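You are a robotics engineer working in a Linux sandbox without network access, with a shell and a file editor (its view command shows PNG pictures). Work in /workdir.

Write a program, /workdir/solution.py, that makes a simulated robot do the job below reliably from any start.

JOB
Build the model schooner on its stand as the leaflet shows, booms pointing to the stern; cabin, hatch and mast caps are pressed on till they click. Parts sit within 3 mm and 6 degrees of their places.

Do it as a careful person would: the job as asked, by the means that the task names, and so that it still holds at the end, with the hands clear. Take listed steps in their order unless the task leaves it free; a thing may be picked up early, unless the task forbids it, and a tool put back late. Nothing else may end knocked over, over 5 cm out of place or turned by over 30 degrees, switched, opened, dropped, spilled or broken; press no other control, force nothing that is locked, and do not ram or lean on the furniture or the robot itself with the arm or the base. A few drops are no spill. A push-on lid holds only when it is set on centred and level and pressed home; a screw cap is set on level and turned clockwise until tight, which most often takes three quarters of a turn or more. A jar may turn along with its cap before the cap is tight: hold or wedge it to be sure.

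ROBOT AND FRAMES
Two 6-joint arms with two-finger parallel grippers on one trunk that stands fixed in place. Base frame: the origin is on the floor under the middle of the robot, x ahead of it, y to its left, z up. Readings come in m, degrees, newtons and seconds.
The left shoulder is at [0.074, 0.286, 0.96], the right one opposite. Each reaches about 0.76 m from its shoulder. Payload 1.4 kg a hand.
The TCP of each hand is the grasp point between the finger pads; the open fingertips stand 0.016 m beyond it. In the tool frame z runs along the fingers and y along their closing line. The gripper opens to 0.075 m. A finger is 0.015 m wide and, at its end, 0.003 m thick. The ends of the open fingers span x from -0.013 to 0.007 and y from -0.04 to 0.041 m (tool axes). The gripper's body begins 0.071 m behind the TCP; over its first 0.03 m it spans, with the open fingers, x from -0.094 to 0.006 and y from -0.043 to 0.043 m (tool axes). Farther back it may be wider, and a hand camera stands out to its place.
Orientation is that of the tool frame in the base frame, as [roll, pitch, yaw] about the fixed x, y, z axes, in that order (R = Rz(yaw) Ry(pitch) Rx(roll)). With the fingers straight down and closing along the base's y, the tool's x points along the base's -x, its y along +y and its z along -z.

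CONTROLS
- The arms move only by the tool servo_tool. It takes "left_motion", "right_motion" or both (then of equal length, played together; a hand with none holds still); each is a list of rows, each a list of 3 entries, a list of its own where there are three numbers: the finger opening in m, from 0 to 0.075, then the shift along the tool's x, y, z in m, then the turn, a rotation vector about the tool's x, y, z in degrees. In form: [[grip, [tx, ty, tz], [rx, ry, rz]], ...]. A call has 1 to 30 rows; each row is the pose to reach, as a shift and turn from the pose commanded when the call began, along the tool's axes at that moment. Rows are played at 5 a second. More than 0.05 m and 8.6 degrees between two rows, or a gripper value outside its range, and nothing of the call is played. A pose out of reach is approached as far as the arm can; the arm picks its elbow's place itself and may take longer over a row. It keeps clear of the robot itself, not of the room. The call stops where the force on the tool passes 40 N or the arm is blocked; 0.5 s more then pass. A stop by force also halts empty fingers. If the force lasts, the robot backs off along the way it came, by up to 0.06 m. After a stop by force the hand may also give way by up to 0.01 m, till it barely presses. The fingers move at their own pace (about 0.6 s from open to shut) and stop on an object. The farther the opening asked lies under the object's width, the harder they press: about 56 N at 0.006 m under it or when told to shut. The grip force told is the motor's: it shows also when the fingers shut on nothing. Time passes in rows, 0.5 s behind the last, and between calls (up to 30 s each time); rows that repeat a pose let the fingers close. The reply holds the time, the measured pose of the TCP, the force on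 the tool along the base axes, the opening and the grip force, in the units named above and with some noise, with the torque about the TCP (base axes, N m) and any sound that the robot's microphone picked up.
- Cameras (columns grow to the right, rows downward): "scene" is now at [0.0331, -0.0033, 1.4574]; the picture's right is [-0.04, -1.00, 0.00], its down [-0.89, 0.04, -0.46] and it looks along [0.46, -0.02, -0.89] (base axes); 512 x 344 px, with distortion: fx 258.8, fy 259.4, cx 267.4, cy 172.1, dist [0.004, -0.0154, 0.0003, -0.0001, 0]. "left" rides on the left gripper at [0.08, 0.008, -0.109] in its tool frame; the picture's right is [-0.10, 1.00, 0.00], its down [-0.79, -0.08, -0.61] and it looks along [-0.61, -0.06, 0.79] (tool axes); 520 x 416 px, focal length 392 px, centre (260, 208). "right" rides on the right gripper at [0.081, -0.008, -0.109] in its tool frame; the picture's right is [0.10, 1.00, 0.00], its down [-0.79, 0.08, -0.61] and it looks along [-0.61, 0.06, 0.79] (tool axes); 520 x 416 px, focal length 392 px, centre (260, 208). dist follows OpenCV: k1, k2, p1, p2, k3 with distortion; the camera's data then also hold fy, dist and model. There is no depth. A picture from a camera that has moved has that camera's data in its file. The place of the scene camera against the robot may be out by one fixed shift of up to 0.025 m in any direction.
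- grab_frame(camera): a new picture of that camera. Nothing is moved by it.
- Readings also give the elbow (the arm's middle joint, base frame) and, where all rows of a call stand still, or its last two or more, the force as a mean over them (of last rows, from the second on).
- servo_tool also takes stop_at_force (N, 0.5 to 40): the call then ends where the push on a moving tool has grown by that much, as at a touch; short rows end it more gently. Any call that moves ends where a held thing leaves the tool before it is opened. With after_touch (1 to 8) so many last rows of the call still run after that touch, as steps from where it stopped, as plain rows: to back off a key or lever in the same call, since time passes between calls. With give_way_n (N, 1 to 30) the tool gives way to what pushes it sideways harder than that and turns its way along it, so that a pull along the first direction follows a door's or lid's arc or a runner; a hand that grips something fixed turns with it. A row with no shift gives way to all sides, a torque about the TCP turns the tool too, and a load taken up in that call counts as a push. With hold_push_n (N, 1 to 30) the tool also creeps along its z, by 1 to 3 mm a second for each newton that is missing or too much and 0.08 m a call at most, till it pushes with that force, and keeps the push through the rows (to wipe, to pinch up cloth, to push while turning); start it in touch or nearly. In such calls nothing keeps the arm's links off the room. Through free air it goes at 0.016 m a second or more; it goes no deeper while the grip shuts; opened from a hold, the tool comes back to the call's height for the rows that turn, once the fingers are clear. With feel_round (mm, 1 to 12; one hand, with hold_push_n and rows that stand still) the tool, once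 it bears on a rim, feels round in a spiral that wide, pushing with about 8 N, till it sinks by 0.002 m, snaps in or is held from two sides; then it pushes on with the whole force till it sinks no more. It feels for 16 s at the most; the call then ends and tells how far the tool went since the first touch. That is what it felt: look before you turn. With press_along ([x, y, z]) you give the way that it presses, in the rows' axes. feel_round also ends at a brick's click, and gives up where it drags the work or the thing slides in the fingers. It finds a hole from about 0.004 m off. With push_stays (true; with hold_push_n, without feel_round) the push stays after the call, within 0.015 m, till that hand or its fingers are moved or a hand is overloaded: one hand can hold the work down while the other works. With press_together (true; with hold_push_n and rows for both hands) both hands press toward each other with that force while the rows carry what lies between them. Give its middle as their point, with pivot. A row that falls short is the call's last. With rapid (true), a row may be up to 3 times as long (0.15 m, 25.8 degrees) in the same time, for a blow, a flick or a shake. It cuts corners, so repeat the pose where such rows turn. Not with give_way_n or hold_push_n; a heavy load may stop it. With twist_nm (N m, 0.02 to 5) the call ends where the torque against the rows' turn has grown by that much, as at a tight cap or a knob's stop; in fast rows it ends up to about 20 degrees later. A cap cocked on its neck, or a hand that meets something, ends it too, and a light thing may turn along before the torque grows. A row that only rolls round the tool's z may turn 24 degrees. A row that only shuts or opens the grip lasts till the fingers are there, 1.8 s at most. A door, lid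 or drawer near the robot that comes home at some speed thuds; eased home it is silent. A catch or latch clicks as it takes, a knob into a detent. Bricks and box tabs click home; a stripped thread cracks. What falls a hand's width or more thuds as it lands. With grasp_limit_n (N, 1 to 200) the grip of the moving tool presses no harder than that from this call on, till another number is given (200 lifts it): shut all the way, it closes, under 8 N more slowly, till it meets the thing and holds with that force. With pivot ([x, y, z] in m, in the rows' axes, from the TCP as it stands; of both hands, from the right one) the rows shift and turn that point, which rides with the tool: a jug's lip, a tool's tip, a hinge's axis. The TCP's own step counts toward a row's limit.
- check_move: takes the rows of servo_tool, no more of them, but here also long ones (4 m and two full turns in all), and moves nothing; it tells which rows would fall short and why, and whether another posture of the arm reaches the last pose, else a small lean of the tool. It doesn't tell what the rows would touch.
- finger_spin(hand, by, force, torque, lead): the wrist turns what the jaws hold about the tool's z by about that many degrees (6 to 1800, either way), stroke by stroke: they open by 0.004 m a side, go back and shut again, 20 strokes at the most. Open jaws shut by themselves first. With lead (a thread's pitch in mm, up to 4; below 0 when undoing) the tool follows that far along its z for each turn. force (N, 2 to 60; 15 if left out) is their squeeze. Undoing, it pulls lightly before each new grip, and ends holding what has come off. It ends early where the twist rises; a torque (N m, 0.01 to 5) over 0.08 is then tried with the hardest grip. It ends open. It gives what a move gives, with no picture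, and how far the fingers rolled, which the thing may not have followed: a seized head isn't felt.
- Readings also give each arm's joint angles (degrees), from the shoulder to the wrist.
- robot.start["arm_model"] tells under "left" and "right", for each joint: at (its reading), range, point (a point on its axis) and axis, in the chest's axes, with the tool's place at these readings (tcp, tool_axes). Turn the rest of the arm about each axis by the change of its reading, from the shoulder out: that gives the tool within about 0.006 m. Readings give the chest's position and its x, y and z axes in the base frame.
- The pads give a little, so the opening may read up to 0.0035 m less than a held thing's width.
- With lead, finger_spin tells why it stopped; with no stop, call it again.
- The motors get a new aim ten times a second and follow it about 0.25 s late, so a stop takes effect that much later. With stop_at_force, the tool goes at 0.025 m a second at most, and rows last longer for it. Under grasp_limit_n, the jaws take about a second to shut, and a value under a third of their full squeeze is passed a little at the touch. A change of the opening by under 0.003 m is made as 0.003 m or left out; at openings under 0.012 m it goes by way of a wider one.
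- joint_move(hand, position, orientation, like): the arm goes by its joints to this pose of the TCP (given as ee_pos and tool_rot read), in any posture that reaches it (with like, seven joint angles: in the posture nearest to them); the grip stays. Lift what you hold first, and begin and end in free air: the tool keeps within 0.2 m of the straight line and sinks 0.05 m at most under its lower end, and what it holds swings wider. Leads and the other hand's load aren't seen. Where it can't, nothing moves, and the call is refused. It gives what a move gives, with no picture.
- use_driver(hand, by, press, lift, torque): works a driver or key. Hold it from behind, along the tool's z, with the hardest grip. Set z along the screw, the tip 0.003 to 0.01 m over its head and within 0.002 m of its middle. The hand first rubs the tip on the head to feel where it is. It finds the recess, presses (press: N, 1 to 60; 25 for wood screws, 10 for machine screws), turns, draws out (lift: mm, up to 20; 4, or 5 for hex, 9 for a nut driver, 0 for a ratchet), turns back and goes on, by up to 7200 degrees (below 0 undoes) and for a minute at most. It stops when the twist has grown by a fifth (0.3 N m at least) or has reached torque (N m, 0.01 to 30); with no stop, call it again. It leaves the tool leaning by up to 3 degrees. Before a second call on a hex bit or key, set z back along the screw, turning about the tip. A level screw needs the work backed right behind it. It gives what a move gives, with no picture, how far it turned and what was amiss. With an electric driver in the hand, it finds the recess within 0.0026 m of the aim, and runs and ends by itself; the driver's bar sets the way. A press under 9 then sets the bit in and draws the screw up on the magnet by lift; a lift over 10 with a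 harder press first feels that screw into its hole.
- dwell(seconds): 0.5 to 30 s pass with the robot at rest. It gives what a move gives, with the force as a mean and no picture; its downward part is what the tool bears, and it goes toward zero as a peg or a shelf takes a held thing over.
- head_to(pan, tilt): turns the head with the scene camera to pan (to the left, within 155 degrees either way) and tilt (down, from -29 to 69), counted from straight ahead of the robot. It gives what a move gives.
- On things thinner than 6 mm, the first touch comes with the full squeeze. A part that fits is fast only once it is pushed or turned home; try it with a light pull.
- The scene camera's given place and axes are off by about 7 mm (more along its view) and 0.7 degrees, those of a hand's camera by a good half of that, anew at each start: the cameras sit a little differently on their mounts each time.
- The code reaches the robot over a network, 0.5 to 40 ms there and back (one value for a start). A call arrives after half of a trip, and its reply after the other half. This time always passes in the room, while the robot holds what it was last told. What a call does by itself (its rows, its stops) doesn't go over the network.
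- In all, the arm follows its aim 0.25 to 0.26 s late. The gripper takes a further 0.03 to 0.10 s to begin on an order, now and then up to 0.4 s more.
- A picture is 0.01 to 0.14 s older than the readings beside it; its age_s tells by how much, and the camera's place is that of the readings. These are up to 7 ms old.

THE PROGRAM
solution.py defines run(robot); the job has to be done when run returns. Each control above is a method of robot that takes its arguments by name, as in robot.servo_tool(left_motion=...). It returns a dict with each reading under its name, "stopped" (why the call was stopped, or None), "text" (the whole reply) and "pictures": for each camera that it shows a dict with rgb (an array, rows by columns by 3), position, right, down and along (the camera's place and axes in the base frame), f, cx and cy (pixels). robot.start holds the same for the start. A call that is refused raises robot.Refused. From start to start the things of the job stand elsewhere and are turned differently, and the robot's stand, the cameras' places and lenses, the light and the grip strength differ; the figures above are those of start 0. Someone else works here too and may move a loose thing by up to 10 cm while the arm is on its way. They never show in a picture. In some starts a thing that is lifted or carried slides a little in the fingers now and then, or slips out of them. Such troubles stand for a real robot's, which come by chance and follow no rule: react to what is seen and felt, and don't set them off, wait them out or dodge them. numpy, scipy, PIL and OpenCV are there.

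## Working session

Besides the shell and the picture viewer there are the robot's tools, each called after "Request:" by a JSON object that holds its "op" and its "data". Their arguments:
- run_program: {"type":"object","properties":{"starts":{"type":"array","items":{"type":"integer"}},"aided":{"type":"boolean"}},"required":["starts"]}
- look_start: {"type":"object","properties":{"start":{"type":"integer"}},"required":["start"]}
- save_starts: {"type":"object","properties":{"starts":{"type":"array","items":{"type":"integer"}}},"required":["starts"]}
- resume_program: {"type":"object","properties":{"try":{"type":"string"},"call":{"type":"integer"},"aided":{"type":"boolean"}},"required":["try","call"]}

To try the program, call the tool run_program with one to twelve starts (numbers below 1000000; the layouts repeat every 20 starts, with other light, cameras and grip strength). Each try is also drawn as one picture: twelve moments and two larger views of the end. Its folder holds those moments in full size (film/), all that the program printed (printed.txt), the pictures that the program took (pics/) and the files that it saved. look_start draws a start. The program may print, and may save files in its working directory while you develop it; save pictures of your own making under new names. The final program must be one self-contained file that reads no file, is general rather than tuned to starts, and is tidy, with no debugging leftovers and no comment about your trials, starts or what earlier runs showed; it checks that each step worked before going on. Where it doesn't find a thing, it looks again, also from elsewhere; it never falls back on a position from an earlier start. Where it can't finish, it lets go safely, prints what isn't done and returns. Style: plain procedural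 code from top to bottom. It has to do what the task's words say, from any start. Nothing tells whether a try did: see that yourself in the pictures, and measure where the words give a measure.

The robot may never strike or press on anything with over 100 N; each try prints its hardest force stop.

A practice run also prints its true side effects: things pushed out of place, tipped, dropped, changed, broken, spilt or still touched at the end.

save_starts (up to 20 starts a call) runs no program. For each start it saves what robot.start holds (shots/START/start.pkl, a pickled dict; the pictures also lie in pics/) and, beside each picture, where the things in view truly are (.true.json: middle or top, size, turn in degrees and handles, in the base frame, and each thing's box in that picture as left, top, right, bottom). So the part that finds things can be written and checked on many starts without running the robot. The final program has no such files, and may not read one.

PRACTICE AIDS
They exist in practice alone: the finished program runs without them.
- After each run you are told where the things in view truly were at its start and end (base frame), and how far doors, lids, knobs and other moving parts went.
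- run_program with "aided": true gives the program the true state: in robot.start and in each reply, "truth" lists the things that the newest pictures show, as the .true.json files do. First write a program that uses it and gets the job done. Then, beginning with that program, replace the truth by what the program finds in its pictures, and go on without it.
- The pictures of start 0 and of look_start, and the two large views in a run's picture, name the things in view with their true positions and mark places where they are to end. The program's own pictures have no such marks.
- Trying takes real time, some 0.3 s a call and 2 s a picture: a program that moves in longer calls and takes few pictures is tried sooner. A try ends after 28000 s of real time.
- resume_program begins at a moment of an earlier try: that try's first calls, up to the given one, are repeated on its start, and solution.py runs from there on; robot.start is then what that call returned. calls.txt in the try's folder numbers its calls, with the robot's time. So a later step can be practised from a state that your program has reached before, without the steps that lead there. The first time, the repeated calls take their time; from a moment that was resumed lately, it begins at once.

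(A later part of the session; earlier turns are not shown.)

```bash
cd /workdir; cat src/h_plan.py
```

```text
# ---------------------------------------------------------------- planning grips and the stations on a part's way

def plank_grips(name):
    """Planks are gripped across their top edges, best near the middle."""
    (_, (stern, length, beam), thickness, _, _) = PLANKS[name]
    return [(Y, beam * width, (stern + along * length, 0, thickness - 0.5), (span * length, 0, 0), cost)
            for along, span, width, cost in ((0.46, 0.13, 1, 0), (0.22, 0.06, 0.97, 1.5), (0.68, 0.05, 0.96, 1.5), (0.08, 0.06, 0.85, 3))]


def sleeve_grips():
    return [(turn(Z * angle * DEG) @ Y, 13.7, (0, 0, 42), (0, 0, 34), abs(angle) / 40) for angle in (0, -25, 25, -45, 45)]


GRIPS = {name: plank_grips(name) for name in PLANKS} | {  # closing axis, width, middle and half sizes of the gripped patch, cost
    "stand": [(turn(Z * angle * DEG) @ Y, 5.5, (0, 0, 65), (0, 0, 38), abs(angle) / 100) for angle in range(-75, 91, 15)],
    "cabin": [(Y, 33.5, (0, 0, 10), (10, 0, 7.8), 0), (X, 37.8, (0, 0, 10), (0, 10, 7.8), 0.1), (Z, 17.8, (0, 0, 8.9), (15, 14, 0), 0.3)],
    "hatch": [(Y, 31.3, (0, 0, 7), (9, 0, 5.8), 0), (X, 27.5, (0, 0, 7), (0, 9, 5.8), 0), (Z, 12.8, (0, 0, 6.4), (12, 13, 0), 0.3)],
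    "bowsprit": [(Y, 10.1, (0, 0, 5), (12, 0, 5), 0), (Y, 9.5, (34, 0, 5), (18, 0, 5), 1), (Z, 9.9, (31, 0, 5), (24, 3, 0), 0.5),
                 (X, 68, (22, 0, 5), (0, 3, 5), 1.5)],
    "cask": [(Y, 13.7, (0, 0, 8.5), (0, 0, 5), 0)],
    "helm": [(Y, 10.8, (0, 0, 8), (5.4, 0, 8), 0), (X, 14, (-1.6, 0, 9), (0, 5, 7), 0.6)],
    "mast": [(Y, 7.5, (0, 0, 85), (0, 0, 40), 0)],
    "jib": [(Y, 10.8, (0, 0, 13), (5.4, 0, 12), 0), (X, 10.8, (0, 0, 12), (0, 5.4, 11), 0.2), (Y, 2.2, (-4, 0, 52), (20, 0, 18), 0.5)],
    "small gaff": sleeve_grips(), "large gaff": sleeve_grips(),
    "cap": [(Y, 14.6, (0, 0, 6), (0, 0, 5.5), 0)],
}
GRIP_SETS = {}
FINGER_CORNERS = np.unique(FINGERS[1].corners, axis=0)
ROOMY, SLACK, HOVER, TRANSFER = 0.005, 0.008, 0.015, 3.0


def spins_of(name):
    """The turns about its own axis that leave a part looking the same."""
    count = 24 if name in ROUND else 2 if name in ("cabin", "hatch") else 1
    return np.array([frame(axes=turn(Z * 2 * np.pi * k / count)) for k in range(count)])


def grip_family(shape, axis, width, middle, halves, count):
    """Tool poses that pinch this patch and keep clear of the rest of the part, with how much they touch and where."""
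    random = np.random.default_rng(2)
    patch = box(*(np.linspace(m - h, m + h, min(int(1.4 * h), 30) + 1) for m, h in zip(middle, halves))) * MM
    along = Rotation.from_rotvec(np.outer(random.uniform(0, 2 * np.pi, count), axis)).apply(unit(np.cross(axis, (3, 5, 8))))
    across = np.outer(random.choice((-1, 1), count), axis)
    poses = np.tile(np.eye(4), (count, 1, 1))
    poses[:, :3, :3] = np.stack([np.cross(across, along), across, along], -1)
    on_pad = np.column_stack([random.uniform(-5, 6, count), np.zeros(count), 15.5 - 13 * random.random(count) ** 1.5]) * MM
    poses[:, :3, 3] = random.choice(patch, count) - (poses[:, :3, :3] @ on_pad[..., None])[..., 0]
    x, _, z = np.moveaxis((patch - poses[:, None, :3, 3]) @ poses[:, :3, :3], -1, 0) / MM
    touch = np.clip([(16 - z) / 4, (z + 11) / 4, (7 - x) / 2, (x + 5 + 0.3 * (16 - z)) / 2], 0, 1).prod(0) + 1e-9
    points = (shape.cloud[::2] - poses[:, None, :3, 3]) @ poses[:, :3, :3]
    free = np.array([clearance(PALM, each).min() > MM for each in points])
    points[..., 1] = abs(points[..., 1]) - (width + 3) * MM / 2
    free &= [clearance(FINGERS[1], each[each[:, 1] > -MM]).min(initial=1) >= MM for each in points]
    shares = touch.sum(1) / np.percentile(touch.sum(1), 80)
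    keep = free & (shares > 0.15)
    return poses[keep], shares[keep], (touch @ patch / touch.sum(1, keepdims=True))[keep]


def grips_of(name):
    """Many poses of the tool on a part, each with its width, the lines that the pads align, and a cost."""
    if name not in GRIP_SETS:
        shape, rows = SHAPES[name], []
        for axis, width, middle, halves, cost in GRIPS[name]:
            count = int((2000 if name in ROUND else 7000) / len(GRIPS[name]) ** 0.6)
            for pose, share, contact in zip(*grip_family(shape, axis, width, middle, halves, count)):
                off_centre = norm(np.cross(contact - shape.centre * (name in PLANKS, 0, 1), axis))
                rows.append((pose, width * MM, np.array(halves) > 0, cost + 3 * max(0, 1 - share) ** 2 + off_centre / 0.08))
        GRIP_SETS[name] = Record(**dict(zip(("poses", "widths", "lines", "costs"), map(np.array, zip(*rows)))))
    return GRIP_SETS[name]


def station(local, parent=None, depth=0.0, cost=0.0, final=False):
    """A place for a part: on a flat top, or that deep in or on something."""
    return Record(local=local, parent=parent, depth=depth, cost=cost, final=final)


def strain(arm, tools):
    """A cost for coming near the joints' limits."""
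    spare = leeway(arm, joints_for(arm.parent.local, tools))
    return np.where(spare.min(-1) > DEG, (np.maximum(0, 1 - spare / (20 * DEG)) ** 2).sum(-1), np.inf)


def yielding(arm, tools):
    """How far the wrist's joints, all together, give way to each newton that the fingertips press down with."""
    q = joints_for(arm.parent.local, tools)
    tips, pitch = tools[..., :3, 3] + tools[..., :3, 2] * 0.012, q[..., 1:4].sum(-1)
    root = (tools @ inverse(FLANGE))[..., :3, 3]
    ahead = np.stack([np.cos(q[..., 0]), np.sin(q[..., 0]), 0 * pitch], -1)
    out, aside = ((tips - root) * ahead).sum(-1), np.cross(ahead, tips - root)[..., 2]
    return np.hypot(out + WRIST * np.cos(pitch), aside) / STIFFNESS[3]


def rough_costs(arm, tools, widths, depth, obstacles, least):
    """The cost of each tool pose from the arm's reach and from how near the hand's corners come to things."""
    costs = np.maximum(strain(arm, tools), strain(arm, tools + np.outer(np.eye(4)[2] * (depth + HOVER if depth else 0.004), np.eye(4)[3])))
    index = np.flatnonzero(np.isfinite(costs))
    finger = FINGER_CORNERS + Y * (widths[index, None, None] + SLACK) / 2
    body = np.tile(np.vstack([PALM.corners, CAMERA_STALK[arm.name].corners]), (len(index), 1, 1))
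    points = np.hstack([finger, finger * (1, -1, 1), body]) @ tools[index, :3, :3].transpose(0, 2, 1) + tools[index, None, :3, 3]
    room = points[..., 2] - TABLE
    for (shape, pose), low, high in zip(obstacles.bodies, obstacles.low, obstacles.high):
        if len(index) and (np.maximum(low - tools[0, :3, 3], tools[0, :3, 3] - high) < 0.2).all():
            near = ((points > low - ROOMY) & (points < high + ROOMY)).all(2) & (room.min(1, keepdims=True) > least)
            room[near] = np.minimum(room[near], clearance(shape, carry(inverse(pose), points[near])))
    tips, rest = room[:, :2 * len(FINGER_CORNERS)].min(1), room[:, 2 * len(FINGER_CORNERS):].min(1)
    costs[index] += np.where((tips > 1.6 * least) & (rest > 3 * least), 0.3 * (1 + tools[index, 2, 2]) + 2.5 * np.maximum(0, 1 - tips / 0.005) ** 2
                             + np.maximum(0, 1 - rest / 0.02) ** 2, np.inf)
    return costs


def room_at(arm, tool, opening, obstacles, enough=ROOMY):
    q = reach(arm, tool)
    return -1 if q is None else gap(arm_bodies(arm, q, opening), obstacles, enough, floor=0)


def examine(arm, shape, pose, tool, width, depth, obstacles, least=MM, slack=SLACK):
    """Whether a grip is free at a station: the least room that it has, and the way out for the empty hand."""
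    itself, opening = boxed([([(shape, pose)], 0)]), min(OPEN, width + slack)
    room = room_at(arm, tool, opening, obstacles)
    for height in np.arange(depth + HOVER, 0, -0.03) if depth else ():
        room = room if room < least else min(room, room_at(arm, shifted(tool, Z * height), width, obstacles))
    for way in (-tool[:3, 2], unit(Z - tool[:3, 2]), Z) if room >= least else ():
        rooms = [room]
        for length in np.arange(0.012, 0.13, 0.012):
            out = shifted(tool, way * length)
            own = room_at(arm, out, opening, itself, 0.012)
            rooms.append(room_at(arm, out, opening, obstacles) if own > least else -1)
            if rooms[-1] < least:
                break
            if length > 0.03 and own >= 0.012:
                return Record(room=min(rooms), out=way * length)
    return None


def cheapest_route(costs, stations, legs):
    """The cheapest chain of up to that many transfers from the first station to a final one."""
    values, tables = np.array([0 if each.final else np.inf for each in stations]), []
    for _ in range(legs):
        arrivals = costs + (values + [each.cost for each in stations])[:, None]
        arrivals[0] = np.inf
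        totals = costs + arrivals.min(0) + TRANSFER
        tables.append((totals.argmin(1), arrivals))
        values = np.where([each.final for each in stations], 0, totals.min(1))
    route, here = [], 0
    for choices, arrivals in tables[::-1]:
        if np.isfinite(values[0]) and not stations[here].final:
            route.append((here, choices[here], arrivals[:, choices[here]].argmin()))
            here = route[-1][2]
    return values[0], route


def plan_route(thing, stations, legs, worst=np.inf):
    """The first transfer of the best route over these stations, or None. Grips are checked only as they are chosen."""
    grips, spins, arms = grips_of(thing.name), spins_of(thing.name), list(world.arms.values())
    held = thing.parent in arms
    if held:
        own = dict(poses=inverse(thing.local), widths=thing.width, lines=grips.lines[0], costs=0)
        grips = Record(**{key: np.concatenate([[value], getattr(grips, key)[:None if legs > 1 else 0]]) for key, value in own.items()})
    count, checked = len(grips.poses), {}
    needed = np.where(held & (np.arange(count) == 0), 0, MM)
    obstacles = [obstacles_for(arm, [thing], PARKED) for arm in arms]
    poses = np.array([pose_of(each) @ spins for each in stations])
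    costs = np.array([[np.hstack([rough_costs(arm, pose @ grips.poses, grips.widths, each.depth, around, MM * (not held)) + grips.costs / 2
                                  for arm, around in zip(arms, obstacles)]) for pose in spun] for spun, each in zip(poses, stations)])
    for cost, spun, each in zip(costs, poses, stations):
        if each.depth and thing.name in CLICKING:
            cost += [np.hstack([100 * yielding(arm, pose @ grips.poses) for arm in arms]) for pose in spun]
    if held:
        costs[0] = np.inf
        costs[0, 0, arms.index(thing.parent) * count] = 0
        checked[0, 0, arms.index(thing.parent) * count] = None
    least = costs.min(1)
    for _ in range(1500):
        value, route = cheapest_route(least, stations, legs)
        if not value < worst:
            return None
        keys = [(n, costs[n, :, column].argmin(), column) for start, column, end in route for n in (start, end)]
        if all(key in checked for key in keys):
            hand, index = divmod(keys[0][2], count)
            to = Record(**vars(stations[route[0][2]]))
            to.local = to.local @ spins[keys[1][1]]
            return Record(arm=arms[hand], grip=grips.poses[index], width=grips.widths[index], lines=grips.lines[index], value=value,
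                          spin=spins[keys[0][1]], to=to, out=checked[keys[1]].out, way=[stations[end] for _, _, end in route])
        for n, spin, column in set(keys) - set(checked):
            hand, index = divmod(column, count)
            pose, grip = poses[n, spin], grips.poses[index]
            found = checked[n, spin, column] = examine(arms[hand], thing.shape, pose, pose @ grip, grips.widths[index],
                                                       stations[n].depth, obstacles[hand], needed[index])
            costs[n, spin, column] += 0.6 * (1 - found.room / ROOMY) ** 2 if found else np.inf
            if not found:
                alike = abs((grips.poses - grip)[:, :3] * (1, 1, 1, 25)).max((1, 2)) < 0.17
                costs[n, spin, hand * count + np.flatnonzero(alike)] += 0.15
            least[n] = costs[n].min(0)
    return None


HULL = make_shape([(np.vstack([box((-134, 100), (-42, 42), (0, 100)), box((168,), (-3, 3), (0, 100))]), "black")], step=6)


def is_loose(thing):
    return thing.name not in ("tray", "leaflet", "stand") and thing not in world.fitted.values()


def apart(one, two, enough):
    """The distance between two (shape, pose) pairs, up to what is enough."""
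    return gap([one], boxed([([two], 0)]), enough, floor=0)


def in_the_yard(name, pose, site, share=1.0):
    """Whether a thing lying there is in the way of the ship, or too near it to be picked up."""
    margin = share * (0.014 if name in PLANKS else 0.04)
    return apart((SHAPES[name], pose), (SHAPES["stand"] if name in ("keel", "red plank") else HULL, site), margin) < margin


def free_stations(thing, count, final=False):
    """Places on the table and on the tray, clear of other things, where the part can be put down."""
    tray, shape, found = named("tray")[0], thing.shape, []
    others = [other for other in world.things if other is not thing and other is not tray]
    obstacles, tray_pose = boxed([(placed(others), 0), (world.fixtures.values(), 0.03)]), pose_of(tray)
    pits = carry(tray_pose, np.array([(*hole[:2], 0) for hole in TRAY_HOLES + TRAY_PINS]) * MM)
    rests = [rest for rest in rests_of(thing.name) if thing.name != "cask" or rest[2, 2] < 0.9]
    for _ in range(40 * count):
        x, y, yaw = world.random.uniform((0.2, -0.55, 0), (0.56, 0.5, 2 * np.pi))
        pose = resting(thing.name, turn(Z * yaw) @ rests[len(found) % len(rests)], np.array([x, y, TABLE]))
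        points = carry(pose, shape.cloud)
        if (points[:, :2] @ world.table[:, :2].T + world.table[:, 2]).max() > 0 or in_the_yard(thing.name, pose, world.site):
            continue
        if clearance(tray.shape, carry(inverse(tray_pose), points * (1, 1, 0) + Z * (TABLE + 0.012))).max() < -0.008:
            pose = shifted(pose, Z * (TRAY_TOP - TABLE))
            room = np.linalg.norm(points[:, None, :2] - pits[:, :2], axis=2).min() + 0.008
        else:
            room = apart((shape, pose), (tray.shape, tray_pose), 0.05)
        room = min(room, gap([(shape, pose)], obstacles, 0.05, floor=0))
        if room > (0.016 if thing.name in PLANKS else 0.025):
            found.append(station(pose, cost=max(0, 1 - room / 0.05) * 2, final=final))
            if len(found) == count:
                break
    return found


def turns_of(name):
    """The turns, in degrees, with which a part can sit in or on a socket."""
    return (0, 90, 180, 270) if name in ("helm", "bowsprit", "jib") else (0, -50, 50) if "gaff" in name else (0,)


def tray_stations(name):
    """The holes or pins of the tray that take this part, with each way that it can be turned there."""
    places = TRAY_PINS if "gaff" in name else [hole[:2] for hole in TRAY_HOLES if hole[2] == BORES.get(name)]
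    depth = 27 * MM if "gaff" in name else -SHAPES[name].corners[:, 2].min()
    return [station(frame((x * MM, y * MM, 0), turn(Z * (angle - 90) * DEG)), tray, depth, 1.5)
            for tray in named("tray") for angle in turns_of(name) for x, y in places]


def seat_stations(seat):
    """The seat, and for a part that can sit there turned wrongly, those ways as stations on its way."""
    name, base, place, depth, _ = SEATS[seat]
    base = world.fitted.get(base) or named("stand")[0]
    return [station(frame(np.array(place) * MM, turn(Z * angle * DEG)), base, depth * MM, 1.5 * (angle != 0), angle == 0)
            for angle in turns_of(name)]


def has_room(thing, place):
    around = boxed([(placed(other for other in world.things if other not in (thing, place.parent) and other.name not in FLAT), 0)])
    return all(gap([(thing.shape, shifted(pose_of(place), Z * height))], around, 0.004) >= 0.004 for height in (0.005, place.depth + HOVER))


def route_to(thing, stations):
    """The first transfer toward a final one of these stations: straight there if that is easy, else by way of others."""
    start = [station(pose_of(thing), depth=thing.socket.depth if thing.socket else 0)]
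    direct = plan_route(thing, start + [each for each in stations if each.final], 1)
    if direct and direct.value < 2.2 * TRANSFER:
        return direct
    stations = [each for each in stations + tray_stations(thing.name) if each.final or has_room(thing, each)]
    for count in (24, 80):
        roundabout = plan_route(thing, start + stations + free_stations(thing, count), 3, direct.value - 1 if direct else np.inf)
        if roundabout or direct:
            return roundabout or direct
    return None


def plan_drag(thing, shift):
    """An arm and a pose of its shut fingers on top of the thing from which they can drag it that far, or None."""
    pose, options = pose_of(thing), []
    tops = carry(pose, thing.shape.skin[thing.shape.skin[:, 3:6] @ pose[2, :3] > 0.7, :3])
    top = tops[(np.linalg.norm((tops - middle_of(thing))[:, :2], axis=1) - 3 * tops[:, 2]).argmin()]
    for arm in world.arms.values():
        for yaw, tilt, roll in world.random.uniform(-1, 1, (500, 3)) * (np.pi, 60 * DEG, 25 * DEG):
            tool = fingertips_on(top, turn(Z * yaw) @ turn(Y * tilt) @ turn(X * roll) @ DOWN)
            cost = max(strain(arm, shifted(tool, step)) for step in (Z * 0.01, shift - Z * 0.003))
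            options.append((cost + tilt ** 2 + 2 * roll ** 2, len(options), arm, tool))
    return first_clear(thing, options, (shift / 2, shift))


def plan_press(thing):
    """An arm and a pose of its shut fingers from which they can press straight down on the thing, or None."""
    top, options = carry(pose_of(thing), Z * thing.shape.corners[:, 2].max()), []
    for arm in world.arms.values():
        for yaw, tilt, roll in world.random.uniform(-1, 1, (500, 3)) * (np.pi, 40 * DEG, 10 * DEG):
            tool = fingertips_on(top, turn(Z * yaw) @ turn(Y * tilt) @ turn(X * roll) @ DOWN)
            options.append((strain(arm, tool) + 30 * yielding(arm, tool) + tilt ** 2 + 6 * roll ** 2, len(options), arm, tool))
    return first_clear(thing, options, (Z * 0,))


def fingertips_on(point, axes):
    """The pose of the tool, turned that way, in which the lowest spot of its shut fingertips is at the point."""
    tips = np.array([(7, 0, 16), (-5, 0, 16)]) * MM @ axes.T
    return frame(point - np.average(tips, 0, np.exp(-(tips[:, 2] - tips[:, 2].min()) / MM)), axes)


def first_clear(thing, options, steps):
    """The cheapest of these arms and tool poses on a thing whose hand has room at each step from there and on its way in."""
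    for cost, _, arm, tool in sorted(options)[:150]:
        obstacles = obstacles_for(arm, [thing], PARKED)
        low = carry(tool, np.vstack([PALM.corners, CAMERA_STALK[arm.name].corners]))[:, 2].min()
        if np.isfinite(cost) and low > TABLE + 0.008 and all(
                room_at(arm, shifted(tool, step), 0, obstacles) >= 0.004 for step in (*steps, Z * 0.01, way_off(tool))):
            return arm, tool
    return None


def way_off(tool):
    return Z * 0.012 - tool[:3, 2] * 0.025
```

```bash
cd /workdir; cat src/i_work.py
```

```text
# ---------------------------------------------------------------- picking up and putting down

def shove_of(thing):
    """The slip of a thing that has been pushed over the table."""
    return thing, spread((6, 6, 0.1), (0.1, 0.1, 3 if thing.name in BIG else 10)), frame(middle_of(thing))


def slide_of(thing):
    """The slip of a held thing between the pads."""
    return thing, spread((4, 0.4, 4), (1, 6, 1)), pose_of(thing.parent) @ frame(Z * 0.008)


def widest_opening(arm, thing, tool, width):
    """The widest opening with which the hand is about as free as with the least one, and its way out; or None."""
    obstacles, options = obstacles_for(arm, [thing], PARKED), []
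    for slack in (SLACK, 0.014, 0.024):
        found = examine(arm, thing.shape, pose_of(thing), tool, width, 0, obstacles, -0.5 * MM, slack)
        if found:
            options.append((min(found.room, 0.003) + 0.03 * slack, slack, (min(OPEN, width + slack), found.out)))
    return max(options)[2] if options else None


def shun(thing, grip):
    """Makes grips like this one less welcome from now on."""
    grips = grips_of(thing.name)
    grips.costs += 1.0 * (abs((grips.poses - grip)[:, :3] * (1, 1, 1, 25)).max((1, 2)) < 0.3)


def hover_over(thing, plan):
    """Brings the open fingers before a thing and makes sure that it is there. Returns their way out."""
    arm, seen = plan.arm, thing.confirmed
    for stage in range(3):
        tool = pose_of(thing) @ plan.grip
        room = widest_opening(arm, thing, tool, plan.width)
        if not room:
            raise Trouble("no room for the fingers at the " + thing.name)
        arm.opening, out = room
        if stage == 2:
            break
        if stage == 0 or norm(step_between(pose_of(arm), shifted(tool, out))[:3]) > 0.012:
            travel(arm, joints_or_trouble(arm, shifted(tool, out)))
        if stage == 1:
            run_in(arm, shifted(tool, out - unit(out) * 0.01), unit(out) * 0.01)
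        view = look(arm, shove_of(thing))
        say("hover", thing, view)  #D
        seen |= shows(view, thing)
    thing.confirmed, thing.misses = False, 2 * (not seen)
    if not seen:
        raise Trouble("the %s isn't where it was" % thing.name)
    return out


def note_grip(arm, thing, plan):
    """The part rides on the hand now, centred between the pads and turned as they press it."""
    tool = pose_of(arm)
    attach(thing, arm)
    loosen(thing, spread((0.4, 3, 0.4), (3, 1.5, 3)), tool @ frame(Z * 0.008))
    pose, across = pose_of(thing), tool[:3, 1]
    contact = carry(pose @ plan.grip, Z * 0.008)
    rows = [(*across, *np.cross(contact - pose[:3, 3], across), (tool[:3, 3] - contact) @ across)] / np.array(0.2 * MM)
    lines = [(0, 0, 0, *np.cross(line, across), -line @ across) for line in pose[:3, :3].T[plan.lines]]
    rows = np.vstack([rows, np.array(lines) / ((2 if thing.name in PLANKS else 0.8) * DEG)])
    learn(thing, arm, rows[:, :6].T @ rows[:, :6], rows[:, :6].T @ rows[:, 6])
    thing.width, thing.pinched, thing.out = plan.width, arm.width, plan.out


def grasp(thing, plan):
    """Shuts the fingers on a thing and checks that they hold it. Returns the way that they came in."""
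    arm = plan.arm
    park(other_arm(arm))
    thing.local = thing.local @ plan.spin
    out = hover_over(thing, plan)
    tool = pose_of(thing) @ plan.grip
    for attempt in range(3):
        glide(arm, shifted(tool, unit(out) * 0.009), 0.006)
        q = glide(arm, tool, 0.003)
        log("  grip miss", step_between(pose_of(arm), tool)[:3] * 1000)  #D
        if norm(step_between(pose_of(arm), tool)[:3]) < 1.3 * MM:
            break
        note_trim(arm, q)
    opening = arm.opening
    set_opening(arm, 0)
    log("  width", round(arm.width * 1000, 1), "of", round(plan.width * 1000, 1), "moved", step_between(tool, pose_of(arm))[:3] * 1000)  #D
    if not -4.5 * MM < arm.width - plan.width < 1.5 * MM:
        set_opening(arm, opening)
        glide(arm, shifted(tool, out))
        shun(thing, plan.grip)
        thing.misses = 2
        raise Trouble("the fingers missed the " + thing.name)
    note_grip(arm, thing, plan)
    return out


def lift(thing, out=Z * HOVER):
    """Takes a held thing straight up, out of its socket or off its ground; at the end of the arm's reach by the way that the hand came."""
    arm, socket = thing.parent, thing.socket
    rise = Z * (HOVER + (socket.depth - max(0, height_over(thing, socket)) if socket else 0))
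    goal = shifted(pose_of(arm), rise if socket or reach(arm, shifted(pose_of(arm), rise)) is not None else 0.7 * out)
    for force in (0, 2, 5, 10):
        glide(arm, goal, 0.004, Z * force)
        if pose_of(arm)[2, 3] > goal[2, 3] - 0.007:
            thing.socket = None
            return
    let_go(thing, socket)
    raise Trouble("the %s doesn't come free" % thing.name)


def check_hold(thing):
    arm = thing.parent
    if arm.width < thing.pinched - max(2 * MM, 0.25 * thing.pinched) or thing.misses >= 4:
        note_loss(thing)
        raise Trouble("the %s has slipped out of the fingers" % thing.name)


def let_go(thing, socket):
    """Takes the strain off the arm, opens the fingers and draws them away."""
    arm = thing.parent
    arm.trim = np.zeros(6)
    play(arm, [arm.q] * 2)
    tool, thing.socket = pose_of(arm), socket
    attach(thing, socket and socket.parent)
    opening, out = widest_opening(arm, thing, tool, thing.width) or (min(OPEN, thing.width + SLACK), thing.out)
    set_opening(arm, opening)
    loosen(thing, spread(1.0, 2))
    glide(arm, shifted(tool, out), 0.006)
    arm.opening = min(OPEN, opening + 0.012)


def tool_for(thing, place, height):
    """The tool's pose with the held part that high over a station."""
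    pose = pose_of(place)
    return shifted(pose, (pose[:3, 2] if place.depth else Z) * height) @ inverse(thing.local)


def bring_over(thing, place, height):
    """Carries a held part to that height over a station and sees how it sits in the fingers."""
    arm = thing.parent
    park(other_arm(arm))
    travel(arm, joints_or_trouble(arm, tool_for(thing, place, height)))
    view = look(arm, *map(shove_of, named("stand")), slide_of(thing))
    say("over", thing, view, place.parent or thing)  #D
    check_hold(thing)
    if room_at(arm, tool_for(thing, place, 0), thing.width, obstacles_for(arm)) < -1.5 * MM:
        raise Trouble("the %s doesn't go there as it is held" % thing.name)


def put_down(thing, place):
    arm = thing.parent
    bring_over(thing, place, HOVER)
    run_in(arm, tool_for(thing, place, 0.007), Z * 0.008)
    for below in (1.5, 4):
        glide(arm, tool_for(thing, place, -below * MM), 0.002)
        if step_between(pose_of(place), pose_of(thing))[2] < 0.5 * MM:
            break
    log("  put", step_between(pose_of(place), pose_of(thing)) * (1000, 1000, 1000, 57, 57, 57))  #D
    let_go(thing, None)
    reset(thing, None, shifted(pose_of(place), step_between(pose_of(place), pose_of(thing))[:3] * (1, 1, 0)), spread((2, 2, 0.3), (0.5, 0.5, 3)))
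    view = look(arm, shove_of(thing))
    say("put down", thing, view)  #D
    thing.misses = 0 if shows(view, thing) else 2


# ---------------------------------------------------------------- fitting

def entry_points(thing):
    """Where a part first meets its seat, in its own frame."""
    return np.array([(0, 0, thing.shape.corners[:, 2].min())] + [(STERN_PIN * MM, 0, 0)] * (thing.name in PLANKS))


def offsets_from(thing, place):
    return carry(inverse(pose_of(place)) @ pose_of(thing), entry_points(thing)) - entry_points(thing)


def height_over(thing, place):
    return offsets_from(thing, place)[:, 2].max()


def beside(thing, place):
    """How far a part's entry is from its station's line."""
    return np.linalg.norm(offsets_from(thing, place)[:, :2], axis=1).max()


def slide(thing, place, height, pace, force=0.0):
    """Moves a held part along its station's line to that height, pushing down with that force."""
    arm, start = thing.parent, height_over(thing, place)
    heights = np.linspace(start, height, math.ceil(abs(height - start) / pace) + 1)[1:]
    play(arm, [joints_for(arm.parent.local, tool_for(thing, place, each)) for each in (*heights, height)], -Z * force)


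def post_watcher(thing, place, out):
    """Brings the other hand's camera to where it shows a held part and its seat from the side. Returns all arms that see them."""
    arm = thing.parent
    tools = tool_for(thing, place, 0), shifted(tool_for(thing, place, 0), out)
    avoid = [body for tool in tools for body in arm_bodies(arm, joints_for(arm.parent.local, tool))]
    target = carry(pose_of(thing), entry_points(thing).mean(0))
    watcher = go_to_see([thing, place.parent], target, 0.22, [pose_of(arm.camera)[:3, 3]], avoid, [other_arm(arm)])
    return [watcher, arm] if watcher else [arm]


def watch(thing, place, eyes):
    """Sees where a held part and its seat are; either may have moved."""
    views = [look(eye, *map(shove_of, named("stand")), slide_of(thing)) for eye in eyes]
    for view in views: say(view.camera.parent.name, thing, view, place.parent)  #D
    log("  seen", offsets_from(thing, place).ravel() * 1000 - [0, 0, place.depth * 1000] * len(entry_points(thing)))  #D
    check_hold(thing)
    if named("stand")[0].misses >= 3:
        raise Trouble("the stand isn't where it was")


def line_up(thing, place, eyes):
    """Holds a part just over its station, as well in line as the arm can."""
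    arm = thing.parent
    for _ in range(3):
        for _ in range(2):
            run_in(arm, tool_for(thing, place, place.depth + 0.006), Z * 0.009)
            log("  run in", round(beside(thing, place) * 1000, 1), round((height_over(thing, place) - place.depth) * 1000, 1))  #D
            if beside(thing, place) < 0.6 * MM:
                break
        before = tool_for(thing, place, place.depth)
        if eyes:
            watch(thing, place, eyes)
        if norm(step_between(before, tool_for(thing, place, place.depth))[:3]) < 0.8 * MM and beside(thing, place) < 1.0 * MM:
            break


def enter(thing, place, eyes):
    """Pecks at the hole or pin with a held part, first where it is seen and then round that place, till it goes in."""
    for attempt in range(14):
        radius, angle = 0.55 * MM * max(0, attempt - 1) ** 0.5, 2.4 * attempt
        trial = Record(**vars(place))
        trial.local = place.local @ frame(turn(Z * angle) @ X * radius, turn(Z * radius * world.random.normal() * 6 * (thing.name in PLANKS)))
        line_up(thing, trial, eyes if attempt % 3 == 0 else [])
        thing.socket = place
        for force in (0, 2.5):
            slide(thing, trial, place.depth - 0.009, 0.0015, force)
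            log("  peck", attempt, force, offsets_from(thing, place).ravel() * 1000 - [0, 0, place.depth * 1000] * len(entry_points(thing)))  #D
            if height_over(thing, place) < place.depth - 0.005:
                break
        watch(thing, place, eyes)
        if height_over(thing, place) < place.depth - 0.0045 and beside(thing, place) < 2.5 * MM:
            return
        lift(thing)
    raise Trouble("the %s doesn't go in" % thing.name)


def push_home(thing, place):
    """Slides a held part that has entered down to its seat, with more force where it sticks."""
    stuck = 0
    while stuck < 3:
        height = height_over(thing, place)
        slide(thing, place, max(height - 0.025, -2 * MM), 0.004 if height > 0.03 else 0.002, 1.0 + 3 * stuck)
        log("  down", stuck, offsets_from(thing, place).ravel() * 1000)  #D
        if height_over(thing, place) < (0.3 + stuck) * MM:
            break
        stuck = stuck + 1 if height_over(thing, place) > height - 0.004 else 0


def press(arm, clicks):
    """Presses the fingertips down where they are, harder and harder, till one more click has been heard than that."""
    q, arm.trim, last = arm.q, np.zeros(6), 0
    for force in (7, 11, 15, 19, 23, 27, 31):
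        if world.clicks == clicks:
            play(arm, [q] * 4, -np.outer(np.linspace(last, force, 4), Z))
            log("  press", force, step_between(tool_at(arm, q), pose_of(arm))[:3] * 1000, world.robot.log[-1]["reply"][arm.name + "_force"])  #D
            last = force
    play(arm, [q] * 4, -np.outer(np.linspace(last, 0, 4), Z))


def seat_and_let_go(thing, place):
    """Pushes a held part home; one that has to click is pressed till it does."""
    arm, clicks = thing.parent, world.clicks
    try:
        push_home(thing, place)
        if thing.name in CLICKING and height_over(thing, place) < 0.006:
            press(arm, clicks)
    finally:
        thing.clicked = world.clicks > clicks
        if load_of(arm):
            let_go(thing, place)


def error_of(thing, place):
    """How far a part is from its station, in distance and in turn."""
    error = min((step_between(pose_of(place) @ spin, pose_of(thing)) for spin in spins_of(thing.name)), key=lambda step: norm(step[3:]))
    return norm(error[:3]), norm(error[3:5] if thing.name in ROUND else error[3:])


def is_in_line(thing, place):
    """Whether a part is in or on its station already, so that pushing and turning it will do."""
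    return (thing.socket is not None and beside(thing, place) < 3 * MM and height_over(thing, place) < place.depth - 0.003
            and error_of(thing, place)[1] < (70 if "gaff" in thing.name else 25) * DEG)


def transfer(thing, stations):
    """Moves a part to a final one of these stations, if need be by way of others. Returns the arms that saw it arrive."""
    for _ in range(5):
        held = thing.parent in world.arms.values()
        plan = route_to(thing, stations)
        if not plan:
            raise NoRoute("there is no way to move the " + thing.name)
        log(thing.name, plan.arm.name, "legs", len(plan.way), "value", round(plan.value, 1), "width", round(plan.width * 1000, 1), "tilt", round(np.degrees(np.arccos(-(pose_of(thing) @ plan.spin @ plan.grip)[2, 2]))), "to", pose_of(plan.to)[:3, 3] * 1000)  #D
        stations, final = stations + [each for each in plan.way if not each.final], plan.to.final
        if not held:
            lift(thing, grasp(thing, plan))
            view = look(plan.arm, slide_of(thing))
            say("lifted", thing, view)  #D
            check_hold(thing)
            plan = plan_route(thing, [station(pose_of(thing)), Record(**vars(plan.to) | dict(final=True))], 1)
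            if not plan:
                continue
        thing.out, eyes = plan.out, [plan.arm]
        if plan.to.depth:
            bring_over(thing, plan.to, plan.to.depth + HOVER)
            eyes = post_watcher(thing, plan.to, plan.out)
            watch(thing, plan.to, eyes[:-1])
            enter(thing, plan.to, eyes)
            seat_and_let_go(thing, plan.to)
        else:
            put_down(thing, plan.to)
        if final:
            return eyes
        if thing.misses >= 2:
            break
    raise Trouble("the %s hasn't got to its place" % thing.name)


def adjust(thing, place):
    """Takes hold of a part that is in line with its seat and pushes and turns it home."""
    plan = plan_route(thing, [station(pose_of(thing)), station(place.local, place.parent, final=True)], 1)
    if not plan:
        raise Trouble("the %s can't be gripped where it sits" % thing.name)
    log("adjust", thing.name, plan.arm.name, np.array(error_of(thing, place)) * (1000, 57))  #D
    grasp(thing, plan)
    place = Record(**vars(place) | dict(local=place.local @ min(spins_of(thing.name), key=lambda spin: norm(
        step_between(pose_of(place) @ spin, pose_of(thing))[3:]))))
    glide(plan.arm, tool_for(thing, place, max(0, height_over(thing, place)) + MM), 0.003)
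    seat_and_let_go(thing, place)
    return [plan.arm]


def touch(thing, plan, action):
    """Sets the shut fingertips on a thing, lets them act there and takes them away."""
    if not plan:
        raise Trouble("the fingertips can't get at the " + thing.name)
    arm, grip = plan[0], inverse(pose_of(thing)) @ plan[1]
    park(other_arm(arm))
    arm.opening = 0.03
    travel(arm, joints_or_trouble(arm, shifted(plan[1], way_off(plan[1]))))
    view = look(arm, shove_of(named("stand")[0] if thing.socket else thing))
    say("touch", thing, view)  #D
    set_opening(arm, 0)
    for _ in range(2):
        run_in(arm, shifted(pose_of(thing) @ grip, Z * 0.005), Z * 0.006)
    glide(arm, shifted(pose_of(thing) @ grip, -Z * 0.003), 0.002)
    log("  touched", step_between(pose_of(thing) @ grip, pose_of(arm))[:3] * 1000)  #D
    try:
        action(arm)
    finally:
        glide(arm, shifted(pose_of(arm), way_off(pose_of(arm))), 0.006)
        arm.opening = 0.03
    return [arm]


def press_on(thing):
    clicks = world.clicks
    eyes = touch(thing, plan_press(thing), lambda arm: press(arm, clicks))
    thing.clicked = world.clicks > clicks
    return eyes


def drag(thing, shift, plan):
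    """Presses the fingertips lightly on a thing and slides it over the table."""
    def pull(arm):
        start = pose_of(arm)
        glide(arm, start, push=-Z * 3)
        glide(arm, shifted(start, shift), 0.004, unit(shift) * 1.5 - Z * 3)
        log("  dragged", step_between(start, pose_of(arm))[:3] * 1000, shift * 1000)  #D
        thing.local = shifted(thing.local, step_between(start, pose_of(arm))[:3] * (1, 1, 0))
        loosen(*shove_of(thing))

    touch(thing, plan, pull)
    thing.misses = 2
```

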